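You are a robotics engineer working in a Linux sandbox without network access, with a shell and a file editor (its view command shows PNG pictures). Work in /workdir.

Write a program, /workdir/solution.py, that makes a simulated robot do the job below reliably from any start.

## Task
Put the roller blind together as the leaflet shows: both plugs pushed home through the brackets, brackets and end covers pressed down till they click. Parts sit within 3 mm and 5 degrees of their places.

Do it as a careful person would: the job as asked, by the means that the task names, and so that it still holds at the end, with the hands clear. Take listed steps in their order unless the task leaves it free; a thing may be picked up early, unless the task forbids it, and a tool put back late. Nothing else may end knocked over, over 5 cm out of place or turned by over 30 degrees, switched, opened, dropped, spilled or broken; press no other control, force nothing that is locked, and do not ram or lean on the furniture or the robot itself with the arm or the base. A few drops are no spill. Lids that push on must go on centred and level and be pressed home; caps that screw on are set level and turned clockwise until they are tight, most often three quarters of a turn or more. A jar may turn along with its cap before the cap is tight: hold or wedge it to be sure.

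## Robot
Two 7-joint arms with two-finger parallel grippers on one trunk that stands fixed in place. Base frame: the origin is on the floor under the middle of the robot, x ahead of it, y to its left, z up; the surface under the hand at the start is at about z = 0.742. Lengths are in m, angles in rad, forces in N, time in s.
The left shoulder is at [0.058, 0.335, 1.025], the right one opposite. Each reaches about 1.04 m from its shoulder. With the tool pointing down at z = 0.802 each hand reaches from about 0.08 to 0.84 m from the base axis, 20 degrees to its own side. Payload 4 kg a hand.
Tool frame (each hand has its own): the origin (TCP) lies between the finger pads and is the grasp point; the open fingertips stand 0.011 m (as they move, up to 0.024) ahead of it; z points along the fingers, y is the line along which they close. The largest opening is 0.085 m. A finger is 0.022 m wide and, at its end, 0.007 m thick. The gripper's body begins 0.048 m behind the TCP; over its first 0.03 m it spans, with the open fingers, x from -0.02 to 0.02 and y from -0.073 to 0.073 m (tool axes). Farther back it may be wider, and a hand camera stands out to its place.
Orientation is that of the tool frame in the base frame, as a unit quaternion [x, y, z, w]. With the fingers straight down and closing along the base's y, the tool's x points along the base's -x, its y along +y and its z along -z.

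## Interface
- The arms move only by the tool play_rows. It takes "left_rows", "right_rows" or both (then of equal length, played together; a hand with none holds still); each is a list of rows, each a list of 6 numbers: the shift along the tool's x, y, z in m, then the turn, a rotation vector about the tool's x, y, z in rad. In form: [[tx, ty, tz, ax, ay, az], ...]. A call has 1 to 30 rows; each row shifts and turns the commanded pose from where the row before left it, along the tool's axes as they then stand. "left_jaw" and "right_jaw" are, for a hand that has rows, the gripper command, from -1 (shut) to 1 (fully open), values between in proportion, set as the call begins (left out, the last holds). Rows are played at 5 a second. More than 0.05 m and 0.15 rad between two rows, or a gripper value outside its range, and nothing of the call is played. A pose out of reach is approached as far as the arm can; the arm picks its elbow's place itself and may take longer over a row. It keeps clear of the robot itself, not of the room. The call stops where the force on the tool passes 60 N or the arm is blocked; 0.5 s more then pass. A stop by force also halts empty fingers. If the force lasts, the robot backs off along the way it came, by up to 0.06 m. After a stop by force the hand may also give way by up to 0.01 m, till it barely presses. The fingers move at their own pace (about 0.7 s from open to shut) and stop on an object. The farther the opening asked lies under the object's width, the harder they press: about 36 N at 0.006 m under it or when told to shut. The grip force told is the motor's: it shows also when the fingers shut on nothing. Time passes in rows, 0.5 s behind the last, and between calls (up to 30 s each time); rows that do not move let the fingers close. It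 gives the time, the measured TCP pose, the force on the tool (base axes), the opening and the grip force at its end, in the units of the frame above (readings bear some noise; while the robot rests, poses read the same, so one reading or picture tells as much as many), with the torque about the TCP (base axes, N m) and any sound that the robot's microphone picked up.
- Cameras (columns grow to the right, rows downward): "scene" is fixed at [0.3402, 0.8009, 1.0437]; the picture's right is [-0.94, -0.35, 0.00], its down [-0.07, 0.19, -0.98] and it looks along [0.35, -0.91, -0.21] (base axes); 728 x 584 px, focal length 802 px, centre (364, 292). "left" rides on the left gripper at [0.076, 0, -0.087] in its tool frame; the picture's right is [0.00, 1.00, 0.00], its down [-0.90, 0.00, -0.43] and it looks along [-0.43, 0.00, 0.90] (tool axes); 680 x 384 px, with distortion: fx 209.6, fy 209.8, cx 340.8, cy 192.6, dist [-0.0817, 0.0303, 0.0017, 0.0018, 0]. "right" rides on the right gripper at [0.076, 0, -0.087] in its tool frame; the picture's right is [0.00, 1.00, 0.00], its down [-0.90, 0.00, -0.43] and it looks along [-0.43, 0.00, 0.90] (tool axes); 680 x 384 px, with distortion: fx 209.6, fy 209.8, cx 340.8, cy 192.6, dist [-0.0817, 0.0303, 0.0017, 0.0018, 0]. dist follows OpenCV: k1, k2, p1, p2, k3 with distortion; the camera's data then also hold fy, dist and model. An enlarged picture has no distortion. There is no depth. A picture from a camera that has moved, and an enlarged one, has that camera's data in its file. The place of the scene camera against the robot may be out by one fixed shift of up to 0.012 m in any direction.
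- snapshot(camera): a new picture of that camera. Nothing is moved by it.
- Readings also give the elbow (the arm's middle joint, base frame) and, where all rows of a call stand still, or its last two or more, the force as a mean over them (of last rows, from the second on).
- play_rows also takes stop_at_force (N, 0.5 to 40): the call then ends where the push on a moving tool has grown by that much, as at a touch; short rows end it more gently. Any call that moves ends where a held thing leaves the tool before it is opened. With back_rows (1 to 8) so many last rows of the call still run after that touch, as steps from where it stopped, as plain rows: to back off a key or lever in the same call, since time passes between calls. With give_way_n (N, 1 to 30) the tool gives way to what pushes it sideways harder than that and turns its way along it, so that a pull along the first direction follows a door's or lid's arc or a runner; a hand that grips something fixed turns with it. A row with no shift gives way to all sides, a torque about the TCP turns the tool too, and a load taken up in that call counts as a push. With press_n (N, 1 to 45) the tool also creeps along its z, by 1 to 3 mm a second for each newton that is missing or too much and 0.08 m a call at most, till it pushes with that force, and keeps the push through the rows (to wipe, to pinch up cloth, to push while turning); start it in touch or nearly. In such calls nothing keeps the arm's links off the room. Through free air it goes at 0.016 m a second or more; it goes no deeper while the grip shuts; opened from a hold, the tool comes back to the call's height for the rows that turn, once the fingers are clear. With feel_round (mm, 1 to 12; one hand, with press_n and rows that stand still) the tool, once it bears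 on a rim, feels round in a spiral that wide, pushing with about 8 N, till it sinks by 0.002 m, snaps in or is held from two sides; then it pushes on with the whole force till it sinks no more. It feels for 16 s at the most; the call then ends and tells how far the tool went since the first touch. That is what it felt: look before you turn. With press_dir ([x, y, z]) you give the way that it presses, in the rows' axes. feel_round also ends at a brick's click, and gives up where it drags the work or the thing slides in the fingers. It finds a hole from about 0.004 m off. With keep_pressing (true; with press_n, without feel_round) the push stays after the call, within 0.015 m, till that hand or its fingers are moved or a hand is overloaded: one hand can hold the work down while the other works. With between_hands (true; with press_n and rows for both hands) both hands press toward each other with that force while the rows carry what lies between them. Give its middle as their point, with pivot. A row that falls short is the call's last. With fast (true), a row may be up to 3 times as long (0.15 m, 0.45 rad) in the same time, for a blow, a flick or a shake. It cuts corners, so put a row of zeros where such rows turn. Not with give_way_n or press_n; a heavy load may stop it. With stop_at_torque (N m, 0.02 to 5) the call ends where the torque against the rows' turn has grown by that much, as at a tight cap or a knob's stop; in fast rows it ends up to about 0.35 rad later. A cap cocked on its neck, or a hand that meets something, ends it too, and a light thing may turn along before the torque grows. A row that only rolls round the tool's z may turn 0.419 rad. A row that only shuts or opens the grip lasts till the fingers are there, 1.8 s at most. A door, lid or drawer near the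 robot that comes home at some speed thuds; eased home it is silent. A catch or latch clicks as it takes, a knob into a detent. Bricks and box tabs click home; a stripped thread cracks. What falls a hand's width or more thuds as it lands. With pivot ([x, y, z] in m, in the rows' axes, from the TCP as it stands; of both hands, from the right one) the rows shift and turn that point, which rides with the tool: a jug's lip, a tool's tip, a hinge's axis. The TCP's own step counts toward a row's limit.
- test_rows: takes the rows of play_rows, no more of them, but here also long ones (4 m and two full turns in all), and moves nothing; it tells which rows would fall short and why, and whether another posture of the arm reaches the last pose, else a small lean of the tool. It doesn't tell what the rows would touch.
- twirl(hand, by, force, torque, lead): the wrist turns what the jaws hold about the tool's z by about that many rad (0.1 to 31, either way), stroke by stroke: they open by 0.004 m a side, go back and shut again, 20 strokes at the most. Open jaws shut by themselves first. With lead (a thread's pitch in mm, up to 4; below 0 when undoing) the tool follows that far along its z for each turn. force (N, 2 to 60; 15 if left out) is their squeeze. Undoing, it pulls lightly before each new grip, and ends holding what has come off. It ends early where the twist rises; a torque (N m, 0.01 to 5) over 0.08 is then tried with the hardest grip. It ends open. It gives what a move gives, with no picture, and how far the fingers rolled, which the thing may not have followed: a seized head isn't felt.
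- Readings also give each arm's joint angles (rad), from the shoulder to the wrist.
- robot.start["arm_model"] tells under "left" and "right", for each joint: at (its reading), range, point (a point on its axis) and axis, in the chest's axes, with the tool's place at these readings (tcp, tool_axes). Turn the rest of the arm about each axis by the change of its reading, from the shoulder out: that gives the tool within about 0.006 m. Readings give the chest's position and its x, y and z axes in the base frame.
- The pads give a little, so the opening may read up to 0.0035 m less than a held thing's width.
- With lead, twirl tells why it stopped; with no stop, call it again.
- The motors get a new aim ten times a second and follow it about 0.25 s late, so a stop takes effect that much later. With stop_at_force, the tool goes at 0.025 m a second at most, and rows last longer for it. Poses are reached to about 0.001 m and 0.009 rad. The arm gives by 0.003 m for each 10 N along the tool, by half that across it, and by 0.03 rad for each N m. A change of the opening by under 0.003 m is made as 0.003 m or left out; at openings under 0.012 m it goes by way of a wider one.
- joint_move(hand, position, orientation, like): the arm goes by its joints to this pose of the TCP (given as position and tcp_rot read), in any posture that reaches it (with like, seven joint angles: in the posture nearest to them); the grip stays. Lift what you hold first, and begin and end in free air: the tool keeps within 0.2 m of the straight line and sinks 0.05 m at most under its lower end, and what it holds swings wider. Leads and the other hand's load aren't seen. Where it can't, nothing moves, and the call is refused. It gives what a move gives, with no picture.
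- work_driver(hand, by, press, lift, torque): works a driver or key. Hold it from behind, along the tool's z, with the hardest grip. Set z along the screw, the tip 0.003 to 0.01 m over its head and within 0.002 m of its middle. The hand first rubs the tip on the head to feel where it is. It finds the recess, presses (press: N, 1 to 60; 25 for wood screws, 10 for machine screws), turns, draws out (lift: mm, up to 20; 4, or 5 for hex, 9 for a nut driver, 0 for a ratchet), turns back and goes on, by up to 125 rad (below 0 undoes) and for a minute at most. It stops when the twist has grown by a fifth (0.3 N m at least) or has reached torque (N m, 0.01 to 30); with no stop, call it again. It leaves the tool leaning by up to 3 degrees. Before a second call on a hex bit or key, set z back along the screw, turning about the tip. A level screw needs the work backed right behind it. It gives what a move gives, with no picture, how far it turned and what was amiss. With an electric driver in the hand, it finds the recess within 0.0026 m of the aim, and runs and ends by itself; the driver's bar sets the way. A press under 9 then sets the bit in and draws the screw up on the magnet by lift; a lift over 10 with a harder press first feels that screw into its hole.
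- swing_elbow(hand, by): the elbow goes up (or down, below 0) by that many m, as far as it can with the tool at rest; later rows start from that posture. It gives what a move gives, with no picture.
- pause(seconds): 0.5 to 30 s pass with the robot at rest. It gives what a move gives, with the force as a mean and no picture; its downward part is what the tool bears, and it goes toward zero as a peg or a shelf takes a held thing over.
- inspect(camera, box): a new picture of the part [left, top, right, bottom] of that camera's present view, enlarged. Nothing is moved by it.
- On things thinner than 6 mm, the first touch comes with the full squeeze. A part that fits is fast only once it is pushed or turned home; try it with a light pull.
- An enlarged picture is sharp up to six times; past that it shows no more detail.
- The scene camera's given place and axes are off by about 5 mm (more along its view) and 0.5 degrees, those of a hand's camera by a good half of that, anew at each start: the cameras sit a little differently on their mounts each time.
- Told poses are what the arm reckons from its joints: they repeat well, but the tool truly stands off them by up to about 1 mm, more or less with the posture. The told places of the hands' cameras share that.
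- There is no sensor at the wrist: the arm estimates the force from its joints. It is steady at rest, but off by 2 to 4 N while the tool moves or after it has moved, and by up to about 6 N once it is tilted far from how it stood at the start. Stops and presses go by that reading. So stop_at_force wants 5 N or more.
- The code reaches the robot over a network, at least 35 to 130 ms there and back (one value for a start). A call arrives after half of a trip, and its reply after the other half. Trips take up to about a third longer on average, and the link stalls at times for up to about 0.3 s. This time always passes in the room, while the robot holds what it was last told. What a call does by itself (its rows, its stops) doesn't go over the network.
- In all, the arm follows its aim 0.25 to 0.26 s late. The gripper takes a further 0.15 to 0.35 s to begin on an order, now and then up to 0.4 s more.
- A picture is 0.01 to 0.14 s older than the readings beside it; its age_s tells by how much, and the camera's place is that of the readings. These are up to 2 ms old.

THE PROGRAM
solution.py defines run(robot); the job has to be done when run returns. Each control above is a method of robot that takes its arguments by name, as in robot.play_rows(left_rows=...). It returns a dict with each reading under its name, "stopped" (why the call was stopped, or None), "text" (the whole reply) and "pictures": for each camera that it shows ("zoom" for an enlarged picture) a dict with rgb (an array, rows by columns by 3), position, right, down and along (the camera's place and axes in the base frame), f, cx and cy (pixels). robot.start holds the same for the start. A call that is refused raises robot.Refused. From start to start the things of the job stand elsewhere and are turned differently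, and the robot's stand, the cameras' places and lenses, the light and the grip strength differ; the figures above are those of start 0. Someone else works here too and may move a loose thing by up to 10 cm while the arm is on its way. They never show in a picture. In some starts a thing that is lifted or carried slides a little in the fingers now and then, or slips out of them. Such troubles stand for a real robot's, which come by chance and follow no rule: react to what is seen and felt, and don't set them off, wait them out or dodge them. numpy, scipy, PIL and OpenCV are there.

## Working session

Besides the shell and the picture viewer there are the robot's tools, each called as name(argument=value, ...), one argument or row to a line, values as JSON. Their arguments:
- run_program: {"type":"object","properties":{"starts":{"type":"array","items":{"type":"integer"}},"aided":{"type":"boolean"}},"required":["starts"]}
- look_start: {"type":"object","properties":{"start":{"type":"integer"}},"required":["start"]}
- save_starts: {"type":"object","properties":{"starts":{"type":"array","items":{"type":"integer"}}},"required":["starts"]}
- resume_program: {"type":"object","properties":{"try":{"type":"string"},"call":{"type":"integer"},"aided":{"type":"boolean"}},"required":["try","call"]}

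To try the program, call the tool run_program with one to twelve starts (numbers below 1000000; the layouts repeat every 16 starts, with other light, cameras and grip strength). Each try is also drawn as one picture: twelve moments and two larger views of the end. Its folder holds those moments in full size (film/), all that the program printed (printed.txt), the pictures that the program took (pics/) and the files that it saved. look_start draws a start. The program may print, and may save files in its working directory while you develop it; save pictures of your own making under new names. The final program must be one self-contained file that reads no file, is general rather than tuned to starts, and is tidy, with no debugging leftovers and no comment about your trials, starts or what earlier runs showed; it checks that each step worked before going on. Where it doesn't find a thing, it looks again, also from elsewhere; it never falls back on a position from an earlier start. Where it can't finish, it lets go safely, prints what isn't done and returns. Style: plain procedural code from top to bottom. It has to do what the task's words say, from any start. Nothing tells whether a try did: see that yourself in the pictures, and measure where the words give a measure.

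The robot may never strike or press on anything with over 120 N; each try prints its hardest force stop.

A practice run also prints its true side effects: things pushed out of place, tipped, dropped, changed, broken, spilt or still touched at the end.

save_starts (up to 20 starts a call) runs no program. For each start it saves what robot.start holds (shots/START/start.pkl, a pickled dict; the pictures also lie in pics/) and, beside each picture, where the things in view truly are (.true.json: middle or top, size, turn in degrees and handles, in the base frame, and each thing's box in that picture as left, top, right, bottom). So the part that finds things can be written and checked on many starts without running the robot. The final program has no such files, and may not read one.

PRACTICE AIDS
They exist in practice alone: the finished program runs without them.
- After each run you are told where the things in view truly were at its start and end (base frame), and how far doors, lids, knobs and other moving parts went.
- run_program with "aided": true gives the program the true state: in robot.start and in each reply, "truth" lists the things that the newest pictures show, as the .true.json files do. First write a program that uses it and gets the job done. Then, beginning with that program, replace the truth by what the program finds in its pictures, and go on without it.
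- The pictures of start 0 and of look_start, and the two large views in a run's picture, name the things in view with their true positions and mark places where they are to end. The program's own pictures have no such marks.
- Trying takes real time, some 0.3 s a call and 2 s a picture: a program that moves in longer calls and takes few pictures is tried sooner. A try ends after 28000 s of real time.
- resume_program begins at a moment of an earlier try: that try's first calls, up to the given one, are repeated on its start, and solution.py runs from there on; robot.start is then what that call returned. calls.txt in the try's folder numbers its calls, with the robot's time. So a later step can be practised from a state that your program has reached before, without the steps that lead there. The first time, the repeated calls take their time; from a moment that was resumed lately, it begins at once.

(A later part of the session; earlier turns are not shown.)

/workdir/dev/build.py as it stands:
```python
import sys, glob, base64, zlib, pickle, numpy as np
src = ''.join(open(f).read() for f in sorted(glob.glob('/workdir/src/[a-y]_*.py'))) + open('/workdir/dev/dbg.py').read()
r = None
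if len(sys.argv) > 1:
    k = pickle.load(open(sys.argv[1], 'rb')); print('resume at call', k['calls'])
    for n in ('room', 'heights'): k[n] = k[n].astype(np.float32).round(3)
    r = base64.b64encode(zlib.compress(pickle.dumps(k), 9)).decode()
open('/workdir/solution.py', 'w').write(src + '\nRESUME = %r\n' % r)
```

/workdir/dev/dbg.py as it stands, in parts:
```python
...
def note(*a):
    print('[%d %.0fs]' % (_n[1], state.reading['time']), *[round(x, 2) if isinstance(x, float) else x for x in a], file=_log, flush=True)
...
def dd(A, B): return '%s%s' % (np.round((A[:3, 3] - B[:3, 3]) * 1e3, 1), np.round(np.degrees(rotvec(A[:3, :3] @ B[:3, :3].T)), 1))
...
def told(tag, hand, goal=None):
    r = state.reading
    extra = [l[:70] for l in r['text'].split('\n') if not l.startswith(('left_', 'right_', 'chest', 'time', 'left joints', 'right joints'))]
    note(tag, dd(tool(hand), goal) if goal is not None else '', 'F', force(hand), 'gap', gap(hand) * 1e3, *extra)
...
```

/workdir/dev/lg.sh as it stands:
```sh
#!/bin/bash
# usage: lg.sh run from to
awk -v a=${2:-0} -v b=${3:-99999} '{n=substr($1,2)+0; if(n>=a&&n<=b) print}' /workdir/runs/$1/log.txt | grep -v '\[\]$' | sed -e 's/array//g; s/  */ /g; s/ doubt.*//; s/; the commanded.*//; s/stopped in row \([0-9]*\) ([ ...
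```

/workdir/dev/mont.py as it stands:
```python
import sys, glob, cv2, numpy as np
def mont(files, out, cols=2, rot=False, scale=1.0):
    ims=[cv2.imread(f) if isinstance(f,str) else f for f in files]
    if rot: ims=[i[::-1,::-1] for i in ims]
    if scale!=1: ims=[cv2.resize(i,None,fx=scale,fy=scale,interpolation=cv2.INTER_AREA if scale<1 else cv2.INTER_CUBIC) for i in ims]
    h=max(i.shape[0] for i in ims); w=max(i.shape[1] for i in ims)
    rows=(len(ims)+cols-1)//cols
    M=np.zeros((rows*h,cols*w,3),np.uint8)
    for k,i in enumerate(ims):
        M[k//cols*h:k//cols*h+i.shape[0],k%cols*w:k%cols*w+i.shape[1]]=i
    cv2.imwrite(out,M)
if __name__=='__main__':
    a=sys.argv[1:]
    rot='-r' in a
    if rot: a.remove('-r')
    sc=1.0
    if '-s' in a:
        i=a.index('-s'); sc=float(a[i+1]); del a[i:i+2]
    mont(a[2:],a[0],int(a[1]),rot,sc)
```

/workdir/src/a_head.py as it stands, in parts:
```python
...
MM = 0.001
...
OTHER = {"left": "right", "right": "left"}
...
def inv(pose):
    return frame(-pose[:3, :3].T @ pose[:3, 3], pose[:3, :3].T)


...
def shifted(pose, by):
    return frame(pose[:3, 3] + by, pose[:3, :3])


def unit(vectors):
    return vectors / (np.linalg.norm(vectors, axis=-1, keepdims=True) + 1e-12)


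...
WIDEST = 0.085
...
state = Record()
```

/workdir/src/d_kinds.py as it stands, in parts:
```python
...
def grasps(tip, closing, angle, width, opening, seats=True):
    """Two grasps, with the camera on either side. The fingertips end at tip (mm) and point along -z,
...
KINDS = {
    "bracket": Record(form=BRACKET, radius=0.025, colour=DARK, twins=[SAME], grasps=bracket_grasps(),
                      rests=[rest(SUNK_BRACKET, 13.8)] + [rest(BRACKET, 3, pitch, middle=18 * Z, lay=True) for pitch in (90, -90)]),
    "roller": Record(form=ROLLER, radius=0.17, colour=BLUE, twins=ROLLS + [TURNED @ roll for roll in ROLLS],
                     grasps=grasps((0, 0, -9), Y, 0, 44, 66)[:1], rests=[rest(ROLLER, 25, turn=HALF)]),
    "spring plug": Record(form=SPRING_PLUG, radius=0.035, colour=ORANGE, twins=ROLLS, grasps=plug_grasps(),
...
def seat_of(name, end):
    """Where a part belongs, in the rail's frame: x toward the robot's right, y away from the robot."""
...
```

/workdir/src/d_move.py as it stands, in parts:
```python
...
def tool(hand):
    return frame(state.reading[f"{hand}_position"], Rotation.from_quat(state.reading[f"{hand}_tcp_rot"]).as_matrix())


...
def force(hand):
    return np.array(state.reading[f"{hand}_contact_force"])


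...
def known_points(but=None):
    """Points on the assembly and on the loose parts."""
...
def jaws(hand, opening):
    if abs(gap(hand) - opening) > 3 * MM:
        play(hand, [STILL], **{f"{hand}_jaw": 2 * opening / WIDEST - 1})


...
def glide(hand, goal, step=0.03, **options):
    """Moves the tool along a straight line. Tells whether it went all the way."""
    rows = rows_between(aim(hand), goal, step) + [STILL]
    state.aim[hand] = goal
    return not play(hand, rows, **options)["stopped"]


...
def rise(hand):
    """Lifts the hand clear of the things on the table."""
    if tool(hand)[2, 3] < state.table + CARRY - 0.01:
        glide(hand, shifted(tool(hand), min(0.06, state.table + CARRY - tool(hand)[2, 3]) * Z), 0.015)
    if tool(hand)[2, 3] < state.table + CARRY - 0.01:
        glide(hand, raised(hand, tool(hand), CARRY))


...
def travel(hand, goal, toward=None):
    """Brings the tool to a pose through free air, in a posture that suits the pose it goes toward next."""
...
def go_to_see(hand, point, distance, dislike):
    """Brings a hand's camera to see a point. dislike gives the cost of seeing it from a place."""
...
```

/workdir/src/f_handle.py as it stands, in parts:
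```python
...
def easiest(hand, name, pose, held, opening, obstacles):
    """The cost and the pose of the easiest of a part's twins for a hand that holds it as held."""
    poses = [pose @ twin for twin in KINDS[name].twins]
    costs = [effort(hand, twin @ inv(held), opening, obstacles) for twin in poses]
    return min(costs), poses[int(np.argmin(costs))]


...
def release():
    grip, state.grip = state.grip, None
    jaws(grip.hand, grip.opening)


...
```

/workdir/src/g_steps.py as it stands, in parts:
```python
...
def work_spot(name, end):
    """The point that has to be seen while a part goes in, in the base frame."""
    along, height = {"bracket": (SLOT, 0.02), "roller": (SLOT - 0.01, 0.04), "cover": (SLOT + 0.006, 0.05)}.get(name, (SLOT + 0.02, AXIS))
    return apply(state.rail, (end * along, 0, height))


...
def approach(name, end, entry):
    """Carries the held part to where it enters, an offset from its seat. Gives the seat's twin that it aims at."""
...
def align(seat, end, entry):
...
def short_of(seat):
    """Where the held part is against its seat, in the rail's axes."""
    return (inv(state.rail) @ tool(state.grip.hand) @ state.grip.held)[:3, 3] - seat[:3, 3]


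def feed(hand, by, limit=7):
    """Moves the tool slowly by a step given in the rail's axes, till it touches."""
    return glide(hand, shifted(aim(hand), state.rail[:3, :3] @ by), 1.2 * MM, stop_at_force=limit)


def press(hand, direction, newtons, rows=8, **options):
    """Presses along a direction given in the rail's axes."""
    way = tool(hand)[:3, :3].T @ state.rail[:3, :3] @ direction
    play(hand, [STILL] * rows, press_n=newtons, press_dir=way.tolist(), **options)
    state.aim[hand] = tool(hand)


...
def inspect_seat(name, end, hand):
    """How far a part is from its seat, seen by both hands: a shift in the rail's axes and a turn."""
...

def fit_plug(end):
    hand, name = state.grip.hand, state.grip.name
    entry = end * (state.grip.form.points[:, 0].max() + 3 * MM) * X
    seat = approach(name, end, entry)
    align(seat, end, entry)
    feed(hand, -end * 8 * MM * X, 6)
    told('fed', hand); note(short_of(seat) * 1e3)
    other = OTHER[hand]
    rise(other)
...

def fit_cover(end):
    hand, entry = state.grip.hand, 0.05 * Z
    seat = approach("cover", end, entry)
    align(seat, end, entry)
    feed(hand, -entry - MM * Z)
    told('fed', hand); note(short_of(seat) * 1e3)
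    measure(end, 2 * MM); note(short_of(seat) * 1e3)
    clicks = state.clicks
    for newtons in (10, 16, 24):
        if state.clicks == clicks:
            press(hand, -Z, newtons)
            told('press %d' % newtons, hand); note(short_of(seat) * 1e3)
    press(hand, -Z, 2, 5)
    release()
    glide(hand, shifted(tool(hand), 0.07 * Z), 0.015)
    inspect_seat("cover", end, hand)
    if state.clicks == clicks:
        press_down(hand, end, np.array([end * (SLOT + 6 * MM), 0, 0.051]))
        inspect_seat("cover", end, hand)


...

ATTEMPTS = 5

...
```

View /workdir/dev/m.png

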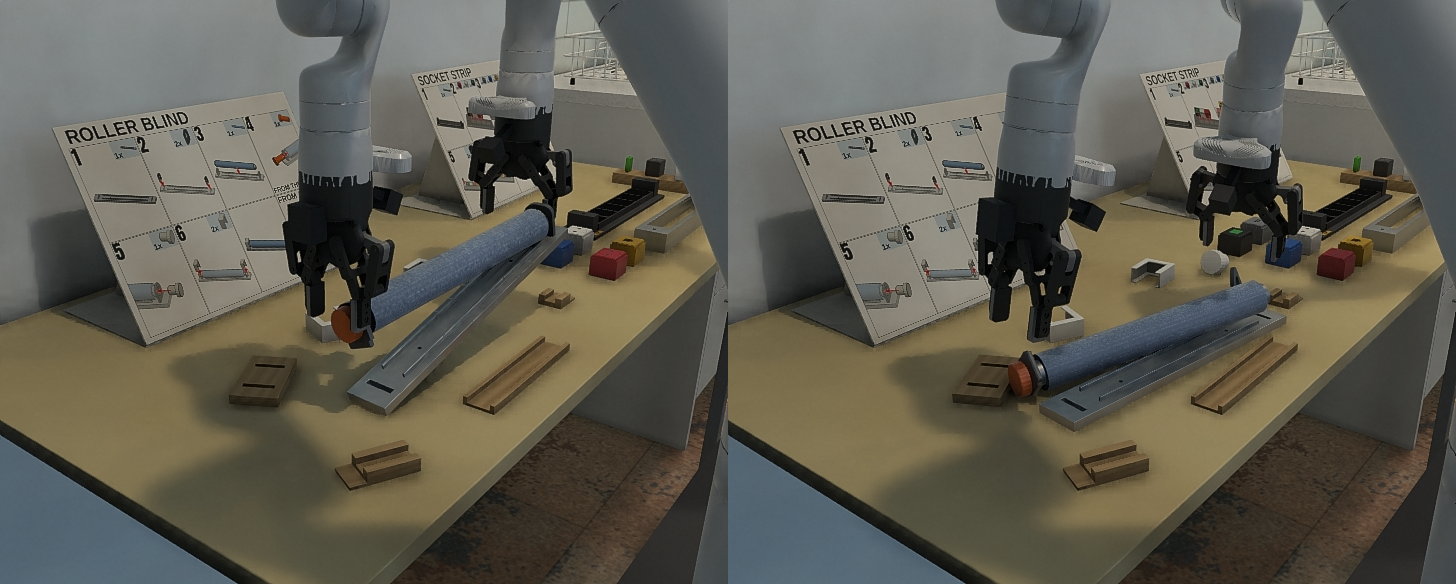

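```bash
cd /workdir && python3 - <<'E'
p='/workdir/src/g_steps.py'; s=open(p).read()
a=s.index("def fit_plug(end):"); b=s.index("def fit_cover(end):")
s=s[:a]+'''def hold_roller(hand, end):
    """Grips the fitted roller away from an end."""
    grasp = KINDS["roller"].grasps[0]
    held = inv(grasp.pose)
    goal = easiest(hand, "roller", state.rail @ shifted(seat_of("roller", 0), -end * 0.1 * X), held, grasp.opening, known_points())[1] @ grasp.pose
    rise(hand)
    jaws(hand, grasp.opening)
    travel(hand, shifted(goal, 0.05 * Z), goal)
    glide(hand, goal, 0.005, stop_at_force=10)
    jaws(hand, 0)
    told('backing', hand, goal)


def fit_plug(end):
    hand, name = state.grip.hand, state.grip.name
    other = OTHER[hand]
    entry = end * (state.grip.form.points[:, 0].max() + 3 * MM) * X
    seat = approach(name, end, entry)
    align(seat, end, entry)
    feed(hand, -end * 6 * MM * X, 6)
    told('fed', hand); note(short_of(seat) * 1e3)
    hold_roller(other, end)
    unloaded = tool(other)

    def left_to_go():
        return end * (short_of(seat)[0] - (tool(other) - unloaded)[:3, 3] @ state.rail[:3, 0])

    newtons = 6
    for _ in range(20):
        before = left_to_go()
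        press(hand, -end * X, newtons, 12)
        told('press %d' % newtons, hand); note('left %.1f' % (left_to_go() * 1e3), short_of(seat) * 1e3, 'back', dd(tool(other), unloaded), force(other))
        if before - left_to_go() < 4 * MM:
            if left_to_go() < 2 * MM:
                break
            newtons = min(newtons + 3, 45)
    press(hand, -end * X, 1, 18)
    told('eased', hand); note('left %.1f' % (left_to_go() * 1e3), short_of(seat) * 1e3, 'back', dd(tool(other), unloaded), force(other))
    jaws(other, 0.066)
    note(short_of(seat) * 1e3)
    release()
    glide(hand, shifted(tool(hand), end * 4 * MM * state.rail[:3, 0]))
    glide(hand, shifted(tool(hand), 0.07 * Z), 0.015)
    rise(other)
    jaws(other, WIDEST)
    spot = work_spot(name, end)
    go_to_see(other, spot, 0.27, lambda eye: -3 * abs(unit(eye - spot) @ state.rail[:3, 1]))
    inspect_seat(name, end, hand)


'''+s[b:]
s=s.replace("ATTEMPTS = 5","ATTEMPTS = 4")
open(p,'w').write(s)
E
python3 dev/build.py runs/016_start2/state_3.pkl
```

```text
resume at call 220
```

resume_program(
  try="016_start2",
  call=220,
  aided=true,
)

```text
start 2: the program ran to its end; ended at 1024 s after 281 calls; force stops 0; side effects: none; picture: runs/018_start2/film.png
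truly, at the start (base frame, m): blind rail middle [0.518, 0.053, 0.748], turned -91.0 degrees; blind roller middle [0.401, 0.05, 0.767], turned -92.0 degrees; spring plug middle [0.367, 0.382, 0.756], turned 72.0 degrees; idle plug middle [0.605, -0.236, 0.756], turned 90.0 degrees; blind bracket middle [0.603, 0.279, 0.77], turned -59.0 degrees; blind bracket middle [0.628, 0.236, 0.77], turned -59.0 degrees; end cover middle [0.651, 0.099, 0.751], turned 77.0 degrees; end cover middle [0.663, -0.14, 0.751], turned -163.0 degrees; plug rest middle [0.463, -0.19, 0.747], turned -89.0 degrees; plug rest middle [0.401, 0.315, 0.747], turned 66.0 degrees; roller rest middle [0.401, 0.05, 0.744], turned -92.0 degrees; bracket rest middle [0.616, 0.257, 0.745], turned -59.0 degrees; backup power module middle [0.45, -0.343, 0.757], turned -89.0 degrees; data module middle [0.54, -0.341, 0.757], turned -89.0 degrees; switch module middle [0.63, -0.34, 0.757], turned -89.0 degrees
truly, at the end (base frame, m): blind rail middle [0.518, 0.06, 0.748], turned -91.0 degrees; blind roller middle [0.518, 0.062, 0.775], turned -91.0 degrees; spring plug middle [0.522, 0.22, 0.775], turned -91.0 degrees; idle plug middle [0.514, -0.112, 0.775], turned -92.0 degrees; blind bracket middle [0.522, 0.237, 0.77], turned -91.0 degrees; blind bracket middle [0.514, -0.114, 0.77], turned -91.0 degrees; end cover middle [0.523, 0.244, 0.78], turned 89.0 degrees; end cover middle [0.516, -0.105, 0.801], turned -88.0 degrees; network module middle [0.452, -0.423, 0.757], turned -89.0 degrees; backup power module middle [0.45, -0.343, 0.757], turned -89.0 degrees; plug rest middle [0.405, 0.312, 0.747], turned 64.0 degrees; power module middle [0.542, -0.421, 0.757], turned -89.0 degrees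; data module middle [0.54, -0.341, 0.757], turned -89.0 degrees; plug rest middle [0.463, -0.19, 0.747], turned -89.0 degrees; socket strip cover middle [0.446, -0.678, 0.756], turned -89.0 degrees; screen module middle [0.632, -0.42, 0.757], turned -89.0 degrees
solution.py:1131: UserWarning: Gimbal lock detected. Setting third angle to zero since it is not possible to uniquely determine all angles.
  plan = plan_pick(part, end)
```

```bash
cd /workdir && W=150 dev/lg.sh 018_start2 245 | grep -v "] down\|] grip"; python3 dev/mont.py dev/m.png 3 -s 0.7 $(ls runs/018_start2/dbg*.jpg | grep -v refind | tail -24 | awk 'NR%2==0')
```

```text
[247 554s] measure 0.84 0.83 held [ 0.2 -0.2 -0.3][-0.1 -0.1 -0.2] rail [-0.2 0.1 -0.2][-0. -0. 0.]
[252 561s] fed F [-0.9 -1.7 0.7] gap 38.7
[252 561s] [-52.3 0.12 -0.06]
[257 571s] backing [ 0.2 -0.5 0.7][-0. 0. 0.2] F [-0.6 -0.4 0. ] gap 43.7
[258 574s] press 6 F [-0.2 5.7 1. ] gap 38.7
[258 574s] left 51.4 [-47.97 0.08 -0.13] back [-0.1 -3.4 -0.1][-0.1 0.1 0. ] [-1.5 -6.1 0.6]
[259 577s] press 9 F [0. 8.1 0.7] gap 38.7
[259 577s] left 46.9 [-41.94 0.18 -0.38] back [ 0. -5. -0.1][-0.2 0. -0. ] [-2.1 -7.1 1.7]
[260 580s] press 9 F [0.9 8.8 0.5] gap 38.7
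[260 580s] left 46.8 [-41.64 0.26 -0.38] back [ 0. -5.2 -0.1][-0.2 0. -0. ] [-2.1 -7.6 1.7]
[261 583s] press 12 F [ 0.9 11. -0.7] gap 38.7
[261 583s] left 46.6 [-39.69 0.66 -0.22] back [ 0.4 -6.9 0. ][-0.3 0. -0.2] [-1.8 -9.8 2.5]
[262 586s] press 15 F [ 1.3 15. 0.5] gap 38.7
[262 586s] left 46.1 [-37.48 0.34 -0.52] back [ 0.7 -8.6 0.1][-0.3 0. -0. ] [ -2.6 -12.5 3.2]
[263 589s] press 18 F [ 1.1 17.4 0.5] gap 38.7
[263 589s] left 45.5 [-34.64 0.44 -0.87] back [ 0.8 -10.9 0.3][-0.6 0.1 -0.2] [ -3.4 -14.5 4.4]
[264 592s] press 21 F [ 0.7 8.6 -1.4] gap 38.7
[264 592s] left 3.0 [ 4.32 -0.19 -0.43] back [ 0.1 -7.3 0.1][-0.5 0.2 0. ] [ -3. -11.9 2.3]
[265 595s] press 21 F [ 0.4 20. -0.3] gap 38.7
[265 595s] left -1.3 [13.13 0.27 -0.7 ] back [ 1. -11.9 0.6][-0.7 0.1 0. ] [ -3.6 -18.3 4.4]
[266 598s] press 21 F [ 1.1 20.6 -0.7] gap 38.7
[266 598s] left -1.2 [13.59 0.17 -0.74] back [ 1.1 -12.4 0.6][-0.7 0.1 0. ] [ -3.6 -19.1 4.1]
[267 602s] eased F [ 0.8 1. -1.5] gap 38.7
[267 602s] left -1.2 [ 4.52 -0.26 -0.54] back [ 0.3 -3.3 0.9][-0.7 -0.1 -0.2] [-1.4 -7.3 3.1]
[268 603s] [ 6.86 -0.39 -0.61]
[279 617s] seated 0.32 0.60 [-1.8 0.8 -4.2][-0.1 7.5 -7.2] clicks 2
[279 617s] CHECKPOINT ('spring plug', -1)
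[284 628s] refind idle plug right 0.78 [ 0.7 -1.1 -0.5][-0.2 -0. 0.2] true[ 1.6 -0.2 1.7]
[284 628s] plan idle plug right 1 cost 0.15 pick 0.10 None
[288 637s] refind idle plug right 0.86 [-0.5 -0.9 -1.1][ 0.5 -0.1 -0.1] true[ 1.1 -1.2 0.6]
[300 663s] measure 0.73 0.53 held [-1.1 -0.2 1.9][ 0.2 0.4 -0.1] rail [-0.6 -0. -1.1][-0. 0. -0.1]
[304 666s] measure 0.68 0.58 held [ 0. -0.1 0.1][ 0. -0.7 0.5] rail [-0.2 0.1 -0.2][-0. -0. 0.1]
[309 672s] fed F [-1.6 -3. -5.3] gap 38.1
[309 672s] [25.62 -0.29 -0.01]
[315 683s] backing [0.2 0.1 0.5][ 0.1 -0.1 0.1] F [ 1.3 -0.6 1.3] gap 44.0
[316 686s] press 6 F [-1.7 -6.1 -4.2] gap 38.1
[316 686s] left 24.0 [23.28 0.07 -0.06] back [0.2 0.7 0.2][0. 0. 0.] [1.4 2.1 1.1]
[317 689s] press 9 F [-1.9 -8.7 -4. ] gap 38.1
[317 689s] left 23.8 [22.11 -0.2 0.13] back [0.1 1.7 0. ][0. 0. 0.] [1.2 3.1 1.1]
[318 692s] press 12 F [ -2.4 -12.1 -1.7] gap 38.1
[318 692s] left 24.1 [19.93 0.57 -0.1 ] back [ 0.4 4.2 -0.2][0.1 0.1 0. ] [1. 6.7 2.3]
[319 695s] press 15 F [ -2.1 -14.9 -2.1] gap 38.1
[319 695s] left 23.9 [17.69 0.87 -0.25] back [0.9 6.2 0. ][0.2 0.1 0.2] [1.2 9. 2.6]
[320 698s] press 18 F [ -1.8 -17.6 -2.4] gap 38.1
[320 698s] left 23.7 [15.4 1.36 -0.37] back [ 0.7 8.3 -0.2][0.2 0.1 0.2] [ 1.7 12. 3.1]
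[321 701s] press 21 F [ -1.5 -20.8 -1.3] gap 38.1
[321 701s] left 23.4 [13.28 1.28 -0.41] back [ 0.9 10.1 -0.2][0.3 0.2 0.2] [ 1.5 14.4 3.1]
[322 704s] press 24 F [ -1.6 -24.3 -0.8] gap 38.1
[322 704s] left 23.5 [11.44 1.61 -0.26] back [ 0.7 12. 0. ][0.4 0.1 0.3] [ 1.7 17.2 3.9]
[323 707s] press 27 F [ -0.1 -27. 0.6] gap 38.1
[323 707s] left 19.1 [ 5.25 1.78 -0.28] back [ 0.9 13.8 -0.2][0.5 0.2 0.3] [ 1.9 19.1 4.5]
[324 710s] press 27 F [ -0.1 -26.8 0.3] gap 38.1
[324 710s] left 18.8 [ 5.03 1.8 -0.36] back [ 0.9 13.8 -0.2][0.7 0.3 0.3] [ 2. 19.1 4.3]
[325 713s] press 30 F [ -1.1 -29.7 -0.4] gap 38.1
[325 713s] left 18.2 [ 2.62 2.13 -0.72] back [ 1. 15.6 -0.1][0.7 0.2 0.2] [ 1.8 21.9 5.3]
[326 716s] press 33 F [ -0.9 -32.3 0.1] gap 38.1
[326 716s] left 17.7 [-0.27 2.26 -1.04] back [ 1. 17.9 0. ][0.9 0.4 0.3] [ 1.7 25.3 5.9]
[327 719s] press 36 F [ 0.6 -35.5 -0.4] gap 38.1
[327 719s] left 17.2 [-3.35 2.38 -1.51] back [ 1.1 20.5 -0.3][1. 0.5 0.3] [ 1. 29.2 6.6]
[328 722s] press 39 F [ 0.3 -38.8 0.1] gap 38.1
[328 722s] left 15.9 [-6.96 2.47 -2.17] back [ 1.3 22.8 -0.1][1.2 0.4 0.5] [ 0.8 31.7 7.3]
[329 725s] press 42 F [ 1. -41. -4.9] gap 38.1
[329 725s] left 12.3 [-11.74 2.66 -3.19] back [ 1.3 24. -0.1][1.5 0.5 0.5] [ 1. 33.9 7.8]
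[330 728s] press 45 F [ -2.8 -43.3 -0.2] gap 38.1
[330 728s] left -2.6 [-28.96 2.41 -1.58] back [ 2.3 26.3 0.1][1.6 0.3 0.5] [ 2.1 36.6 6.6]
[331 731s] press 45 F [ -2.5 -44.7 0.1] gap 38.1
[331 731s] left -2.9 [-30.21 2.16 -1.51] back [ 2.4 27.3 0. ][1.9 0.2 0.5] [ 2.2 37.8 6.3]
[332 735s] eased F [ 0.2 -1.2 -4.6] gap 38.1
[332 735s] left -2.4 [-4.12 -0.83 -0.52] back [0. 1.7 0.3][ 1. -0. 0.2] [0.3 1.2 0.3]
[333 736s] [-4.69 -0.69 -0.77]
[344 750s] seated 0.73 0.59 [-0.2 -0.2 0.4][ 0.1 2.9 -0.2] clicks 2
[344 750s] CHECKPOINT ('idle plug', 1)
[350 769s] refind cover right 0.82 [-1.2 0.3 -0.7][-0.3 1. 1.3] true[ 0.6 -0.6 0.3]
[350 769s] plan cover left 7 cost 1.14 pick 0.01 [700. 400. 750.5] [180. 90. 0.]
[356 788s] refind cover left 0.92 [-2. 0.5 0.2][-0.1 -1.7 -1. ] true[-1.4 -0.1 0.5]
[365 805s] laid [ 0.4 -0.3 1.2][ 0.1 -0. 0.1] F [-1.1 -1.3 3.4] gap 51.2
[369 809s] refind cover left 0.90 [ 0.6 -0.4 0.9][ 0.1 -0.5 0.3] true[-0.4 -0.4 0.4]
[369 809s] plan cover left 3 cost 0.14 pick 0.04 None
[372 817s] refind cover left 0.84 [ 0.2 -0.2 -0.5][-0.2 0.7 -0.1] true[-0.2 -0.5 -0.2]
[385 843s] measure 0.72 0.71 held [2.3 0.2 2.2][0.6 2.8 0.4] rail [0.2 5.1 1.8][0. 0. 0.]
[392 849s] measure 0.68 0.73 held [ 1.1 0.5 -0.1][-0.1 -0.9 -0.2] rail [0.2 0.6 0.4][-0. 0. 0.]
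[395 851s] measure 0.65 0.74 held [-0.2 -0.1 0.3][ 0.1 0.4 -0.1] rail [-0.1 -0.1 -0.1][ 0. -0. 0.]
[401 865s] fed F [-1. -2.4 1.8] gap 50.8 stop13: touch
[401 865s] [-0.32 0.22 4.22]
[403 865s] measure 0.71 0.74 held [-1.2 -0.2 0.6][-0.5 -1.8 -0.8] rail [-0.1 -0.7 -0.2][-0. -0. -0.]
[403 865s] [0.26 0.02 4.69]
[404 868s] press 10 F [-1.1 -2.5 9.6] gap 50.8
[404 868s] [0.37 0.03 4.6 ]
[405 870s] press 16 F [-1.7 -2. 15.7] gap 50.8
[405 870s] [0.43 0.14 4.56]
[406 872s] press 24 F [-4.1 -2. 23.7] gap 50.8
[406 872s] [0.59 0.16 4.32]
[411 877s] seated 0.69 0.78 [ 0.4 -0.1 4. ][-0.4 -4.6 0.4] clicks 2
[416 888s] tip touch [0.2 0.1 3.4][-0.1 0.1 0.1] F [ 0.8 -0.4 1. ] gap 0.0 stop19: touch
[417 891s] tip press 20 [0.6 0.3 2.7][-0.1 -0.1 0.1] F [-3.6 1.9 20.4] gap 0.0
[418 893s] tip press 32 [1. 0.3 2.4][-0.1 -0.1 0.1] F [-6.9 2.6 32. ] gap 0.0
[419 895s] tip press 45 [1.8 0.3 2.1][-0.2 -0.2 0.2] F [-9. 2.4 44.4] gap 0.0
[422 897s] seated 0.65 0.84 [-0.9 0.1 3. ][ 0. -3.8 -0.4] clicks 2
[422 897s] CHECKPOINT ('cover', -1)
[428 910s] refind cover right 0.92 [-0.7 0.1 -1.4][-0.1 0. 0.1] true[ 0.9 0.1 -0.1]
[428 910s] plan cover right 3 cost 0.40 pick 0.26 None
[433 922s] refind cover right 0.95 [-1. 0.2 -0.6][ 0.1 -0. 0.1] true[-0.2 0.4 -0.7]
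[445 951s] measure 0.70 0.56 held [-0. -0.4 1.1][-0.2 2. -0.3] rail [-0.1 1.1 -1.1][ 0. -0. -0.2]
[452 957s] measure 0.75 0.58 held [-0.2 0.4 0.3][-0.1 -0.1 0.1] rail [-0.2 1.3 -1.2][-0. -0. -0.2]
[458 962s] measure 0.76 0.58 held [-0.1 -0.2 -0.2][ 0. -0.4 -0. ] rail [ 0.2 1. -0.4][-0. 0. 0.]
[465 967s] measure 0.77 0.56 held [ 0.3 -0. -0.2][ 0.2 -0.6 0.2] rail [ 0.1 3.4 -0.7][ 0. 0. -0.1]
[472 973s] measure 0.76 0.56 held [0.2 0.1 0.2][-0.1 0.2 0. ] rail [-0.1 0.7 -0.4][-0. -0. 0.]
[477 982s] fed F [0.4 1.2 2.2] gap 51.2 stop18: touch
[477 982s] [ 0.25 -0.17 34.44]
[479 982s] measure 0.74 0.58 held [-0. 0.1 -0.1][ 0.1 -1. -0.1] rail [-0.1 0. 0.2][0. 0. 0.1]
[479 982s] [ 0.34 -0.11 34.36]
[480 985s] press 10 F [-0.7 0.4 9.7] gap 51.2
[480 985s] [ 0.22 0.01 34.08]
[481 987s] press 16 F [-1.9 -0.5 16. ] gap 51.2
[481 987s] [ 0.12 -0.01 34.28]
[482 989s] press 24 F [-2.6 -0.2 22.9] gap 51.2
[482 989s] [-1.21 0.06 33.3 ]
[487 994s] seated 0.37 0.54 [ 3.3 -0.1 -1.1][-1. -9.2 0. ] clicks 2
[491 1001s] tip touch [ 0.4 0.7 23.2][ 0.5 -0. -0.2] F [ 0.7 -1.4 1. ] gap 0.0 stop5: touch
[492 1004s] * play_rows heard: pop
[492 1004s] tip press 20 [ 2.1 2.5 21.3][ 0.5 -0.4 0. ] F [-2.4 0. 19.4] gap 0.0 heard: pop
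[493 1006s] * play_rows heard: pop
[493 1006s] tip press 32 [ 4.1 4. 20.3][ 0.9 -0.7 0.1] F [-3.7 -1.2 29.3] gap 0.0 heard: pop
[494 1008s] * play_rows heard: snap
[494 1008s] tip press 45 [ 5.4 4.6 19.4][ 1.6 -1.2 0.4] F [-5.4 -3.4 44.6] gap 0.0 heard: snap
[497 1010s] seated 0.25 0.69 [ 0.1 1.7 -0.6][ 1.4 -5. 3.1] clicks 3
[497 1010s] CHECKPOINT ('cover', 1)
```

View /workdir/dev/m.png

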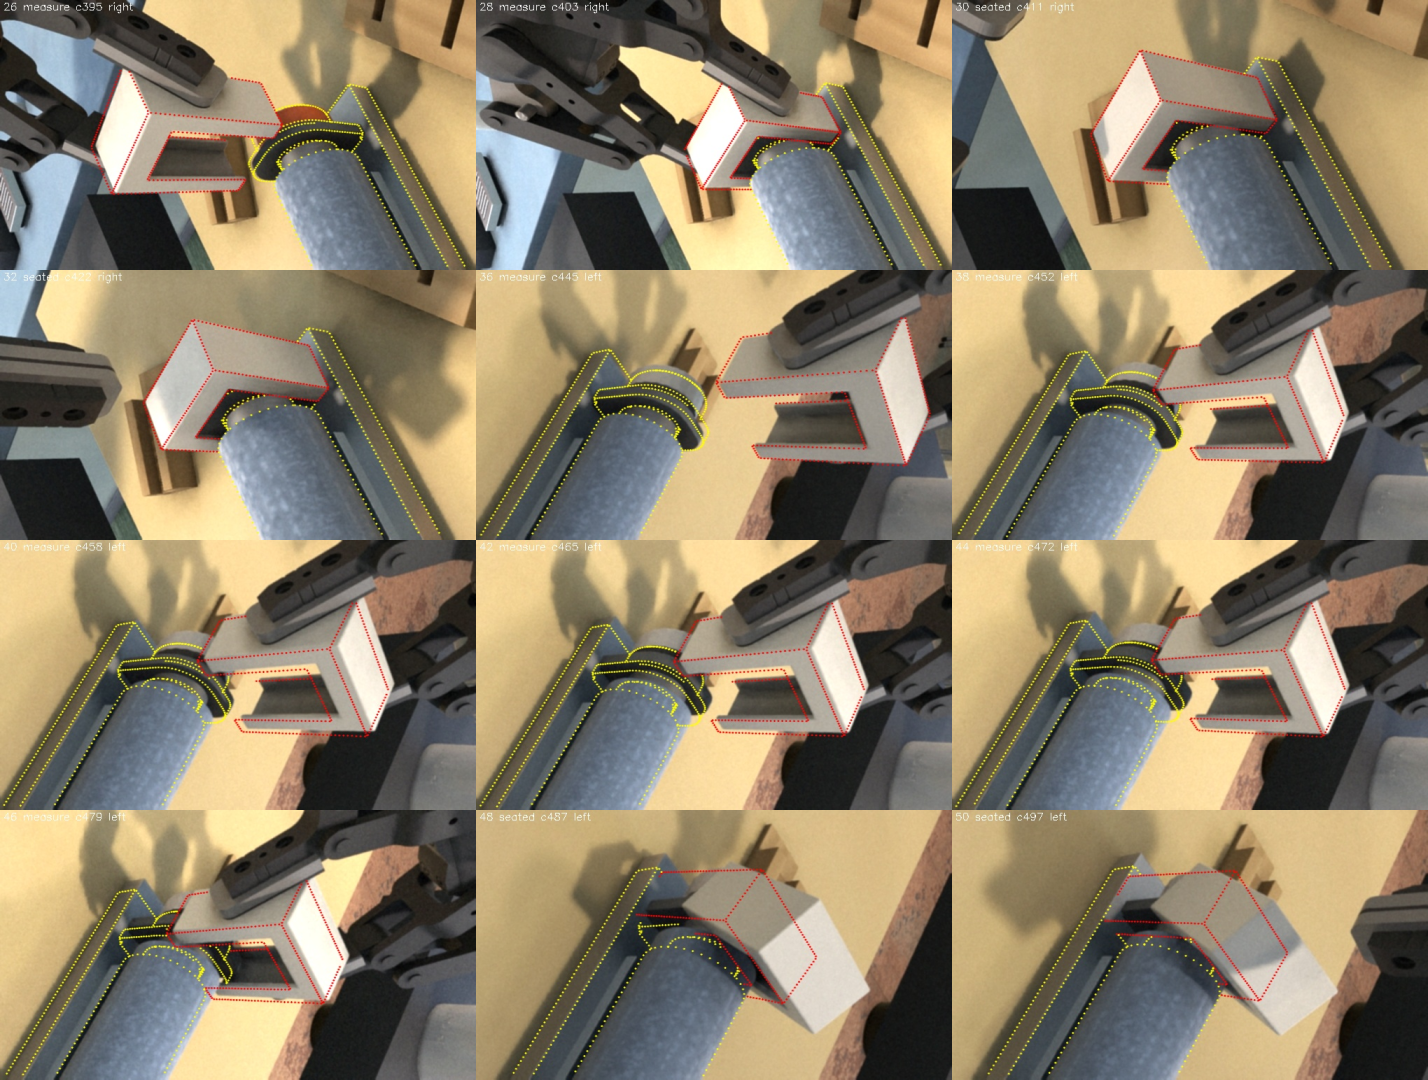

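```bash
cd /workdir && ls && wc -l src/*.py dev/*.py && cat src/a_head.py src/b_shapes.py
```

```text
dev
pics
runs
shots
solution.py
src
start0
    91 src/a_head.py
   143 src/b_shapes.py
   155 src/c_fit.py
    81 src/d_kinds.py
   290 src/d_move.py
   229 src/e_find.py
   150 src/f_handle.py
   283 src/g_steps.py
     8 dev/build.py
    67 dev/dbg.py
    38 dev/e1.py
    68 dev/e2.py
    16 dev/e3.py
    28 dev/lay.py
    81 dev/lib0.py
    78 dev/lib1.py
    19 dev/mont.py
    22 dev/off.py
    16 dev/sv.py
    39 dev/t1.py
     5 dev/t2.py
     8 dev/t3.py
     9 dev/t4.py
    12 dev/t5.py
    38 dev/t6.py
    41 dev/t7.py
    15 dev/t8.py
    47 dev/vis.py
  2077 total
"""Puts the roller blind together: brackets, roller, spring plug, idle plug, end covers.

Parts are found by fitting their edges to enlarged pictures of the hand cameras. Poses are
4 x 4 matrices in the base frame, lengths are in m, angles in rad and forces in N.
"""
import functools
import itertools
from types import SimpleNamespace as Record

import cv2
import numpy as np
from scipy import linalg, ndimage
from scipy.spatial.transform import Rotation

MM = 0.001
DEG = np.pi / 180
X, Y, Z = np.eye(3)
HANDS = ("left", "right")
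OTHER = {"left": "right", "right": "left"}
SIDE = {"left": 1, "right": -1}


class Failed(Exception):
    """A step could not be done."""


# ---------------------------------------------------------------- geometry

def rot(vector):
    return Rotation.from_rotvec(vector).as_matrix()


def rotvec(matrix):
    return Rotation.from_matrix(matrix).as_rotvec()


def frame(place=(0, 0, 0), axes=np.eye(3)):
    pose = np.eye(4)
    pose[:3, :3], pose[:3, 3] = axes, place
    return pose


def inv(pose):
    return frame(-pose[:3, :3].T @ pose[:3, 3], pose[:3, :3].T)


def apply(pose, points):
    return np.asarray(points) @ pose[:3, :3].T + pose[:3, 3]


def shifted(pose, by):
    return frame(pose[:3, 3] + by, pose[:3, :3])


def unit(vectors):
    return vectors / (np.linalg.norm(vectors, axis=-1, keepdims=True) + 1e-12)


def wrap(angle):
    return (angle + np.pi) % (2 * np.pi) - np.pi


def heading(vector):
    return np.arctan2(vector[1], vector[0])


def level(pose):
    return frame(pose[:3, 3], rot(heading(pose[:3, 0]) * Z))


def centre(item):
    return apply(item.pose, (item.form.points.min(axis=0) + item.form.points.max(axis=0)) / 2)


def apart(a, b):
    """The distance and the angle between two poses."""
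    return np.linalg.norm(a[:3, 3] - b[:3, 3]), np.linalg.norm(rotvec(a[:3, :3].T @ b[:3, :3]))


# ---------------------------------------------------------------- the robot

SHOULDER = np.array([0.058, 0.335, 1.025])
UPPER_ARM, FOREARM, WRIST_TO_TOOL = 0.4208, 0.3143, 0.3095
JOINT_LIMITS = np.array([3.054, 2.199, 3.054, 2.531, 3.054, 2.042, 3.054])
WIDEST = 0.085
CAMERA = frame((0.076, 0, -0.087), rot(-25.5 * DEG * Y) @ rot(90 * DEG * Z))
PIXEL_MIDDLE = 0.5
STILL = [0.0] * 6

state = Record()


# ---------------------------------------------------------------- shapes of the parts

def loft(rings, caps=(True, True)):
    """Edges of the skin over polygons that follow each other along x.

    An edge is (start, end, normal of one face, normal of the other). Polygons that run
    counter-clockwise in y and z make a body, clockwise ones a hole.
    """
    rings = np.array(rings, float)
    ahead = np.roll(rings, -1, axis=1)
    faces = unit(np.cross(ahead[:-1] - rings[:-1], rings[1:] - rings[:-1]))
    edges = []
    for j in range(rings.shape[1]):
        sides = [-X, *faces[:, j], X]
        for i in range(len(rings)):
            if (i > 0 or caps[0]) and (i < len(rings) - 1 or caps[1]):
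                edges.append((rings[i, j], ahead[i, j], sides[i], sides[i + 1]))
            if i > 0:
                edges.append((rings[i - 1, j], rings[i, j], faces[i - 1, j - 1], faces[i - 1, j]))
    return edges


def prism(outline, start, end, caps=(True, True)):
    return loft([[(x, *corner) for corner in outline] for x in (start, end)], caps)


def circle(radius, height=0.0):
    angles = np.arange(40) * np.pi / 20
    return np.c_[radius * np.cos(angles), height + radius * np.sin(angles)]


def lathe(profile, caps=(True, True)):
    return loft([[(x, *corner) for corner in circle(radius)] for x, radius in profile], caps)


def block(low, high):
    return prism([(low[1], low[2]), (high[1], low[2]), (high[1], high[2]), (low[1], high[2])], low[0], high[0])


def brick(low, high):
    """A convex solid: the normals and the offsets of its faces."""
    return np.r_[np.eye(3), -np.eye(3)], np.r_[high, np.negative(low)]


def drum(start, end, radius):
    normals = np.c_[np.zeros(20), circle(1.0)[::2]]
    return np.r_[normals, [X, -X]], np.r_[np.full(20, 0.987 * radius), end, -start]


def shape(edges, solids, spacing=2.0):
    """Points along the edges, and the solids that may hide them. Takes mm, gives m."""
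    rows = []
    for start, end, first, second in edges:
        length = np.linalg.norm(end - start)
        count = max(1, round(length / spacing + 0.01))
        rows += [np.r_[start + (end - start) * (k + 0.5) / count, (end - start) / length, first, second, length / count]
                 for k in range(count)]
    return packed(np.array(rows) * ([MM] * 3 + [1] * 9 + [MM]), [(normals, offsets * MM) for normals, offsets in solids])


def packed(rows, solids):
    return Record(rows=rows, points=rows[:, :3], tangents=rows[:, 3:6], first=rows[:, 6:9], second=rows[:, 9:12],
                  lengths=rows[:, 12], sharp=np.sum(rows[:, 6:9] * rows[:, 9:12], axis=1) < 0.8, solids=solids)


def joined(pieces):
    """One shape out of shapes at poses."""
    rows = [np.c_[apply(pose, form.points), form.rows[:, 3:12] @ np.kron(np.eye(3), pose[:3, :3].T), form.lengths] for form, pose in pieces]
    return packed(np.vstack(rows), [(normals @ pose[:3, :3].T, offsets + normals @ pose[:3, :3].T @ pose[:3, 3])
                                    for form, pose in pieces for normals, offsets in form.solids])


def rail_shape(length=200.0, width=28.0, height=12.0, slot=174.6, slot_x=3.5, slot_y=18.5):
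    """Origin in the middle of the top face, x along the rail."""
    edges = block((-length, -width, -height), (length, width, 0))
    for x in (-slot, slot):
        corners = np.array([(x - slot_x, -slot_y, 0), (x + slot_x, -slot_y, 0), (x + slot_x, slot_y, 0), (x - slot_x, slot_y, 0)])
        edges += [(corners[k - 1], corners[k], Z, Z) for k in range(4)]
    return shape(edges, [brick((-length, -width, -height), (length, width, 0))])


def bracket_shape(thick=3.0, width=21.7, height=44.7, wide=20.0, narrow=10.9, hole=13.5, axis=23.0, tab=18.0, depth=8.0):
    """Origin in the middle between its shoulders, x through the hole, y toward the widely rounded corner."""
    halves = [[(tab, -depth), (tab, 0), (width, 0)] + [(width - r + r * np.cos(a), height - r + r * np.sin(a))
                                                       for a in np.linspace(0, np.pi / 2, 7)] for r in (wide, narrow)]
    edges = prism(halves[0] + [(-y, z) for y, z in halves[1][::-1]], -thick, thick) + prism(circle(hole, axis)[::-1], -thick, thick)
    solids = [brick((-thick, -tab, -depth), (thick, tab, axis - hole)), brick((-thick, hole, 0), (thick, width, height - wide)),
              brick((-thick, -width, 0), (thick, -hole, height - narrow)), brick((-thick, -hole, axis + hole), (thick, 5, height - 1))]
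    return shape(edges, solids, 1.5)


def plug_shape(length, shaft=12.9, head=19.55, thick=12.0, lead=3.0, tip=9.8):
    """Origin in the middle of the head's inner face, x toward the tip."""
    edges = lathe([(-thick, head - 0.8), (0.8 - thick, head), (0, head)])
    edges += lathe([(0, shaft), (length - lead, shaft), (length, tip)], (False, True))
    return shape(edges, [drum(0.8 - thick, 0, head), drum(0, length - lead, shaft)], 1.5)


def roller_shape(length=170.8, cloth=160.0, radius=22.0, tube=14.8):
    """Origin in the middle, x along the tube."""
    edges = lathe([(-cloth, radius), (cloth, radius)])
    edges += lathe([(-length, tube), (-cloth, tube)]) + lathe([(cloth, tube), (length, tube)])
    return shape(edges, [drum(-cloth, cloth, radius), drum(-length, length, tube)], 2.5)


def cover_shape(thick=11.9, width=25.55, height=25.5, gap=16.0, roof=15.45, wall=2.5, lip=2.5):
    """Origin in the middle, x along the rail, z toward the closed end."""
    half = [(gap, roof), (gap, -height), (width, -height), (width, height)]
    face = half + [(-y, z) for y, z in half[::-1]]
    edges = [edge for edge in prism(face, -thick, thick) if edge[0][0] == edge[1][0] or abs(edge[0][1]) > gap + 1]
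    solids = [brick((-thick, -width, height - wall), (thick, width, height))]
    for side in (-1, 1):
        span = sorted((side * (width - wall), side * width))
        solids.append(brick((-thick, span[0], -height), (thick, span[1], height)))
        x = sorted((side * (thick - lip), side * thick))
        solids += [brick((x[0], -width, roof), (x[1], width, height)), brick((x[0], gap, -height), (x[1], width, height)),
                   brick((x[0], -width, -height), (x[1], -gap, height))]
    return shape(edges, solids, 1.5)


def fingertip(opening):
    """How far the fingertips stand ahead of the TCP."""
    return 0.011 + 0.0533 * (np.sqrt(1 - ((opening / 2 - 0.0052) / 0.057) ** 2) - 0.756)


@functools.cache
def hand_boxes(opening):
    """Boxes (lowest and highest corner, in the tool's axes) that hold the fingers, the gripper, the camera and the wrist."""
    tip, half = fingertip(opening) / MM, opening / 2 / MM
    knuckle = max(half + 30, 62)
    finger = [((-11, half, tip - 38), (11, half + 7.5, tip)), ((-7.5, half + 7, tip - 46), (7.5, half + 13, tip - 12)),
              ((-19.5, half - 1, tip - 60), (19.5, half + 13, tip - 45)), ((-14, half + 10, tip - 62), (14, half + 31, tip - 47)),
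              ((-20, max(half - 15, 1), -50), (20, knuckle, tip - 60)), ((-20, 0, -80), (20, knuckle, -48))]
    mirrored = [((low[0], -high[1], low[2]), (high[0], -low[1], high[2])) for low, high in finger]
    bulk = [((-40, -45, -160), (40, 45, -80)), ((-48, -48, -330), (48, 48, -160)), ((-64, -22, -130), (-30, 22, -80)),
            ((40, -48, -185), (80, 48, -145)), ((45, -22, -125), (102, 22, -74))]
    return np.array(finger + mirrored + bulk) * MM


RAIL, BRACKET, ROLLER, COVER = rail_shape(), bracket_shape(), roller_shape(), cover_shape()
SPRING_PLUG, IDLE_PLUG = plug_shape(55.0), plug_shape(28.0)
SUNK_BRACKET = packed(BRACKET.rows[BRACKET.points[:, 2] > 0.1 * MM], BRACKET.solids)
```

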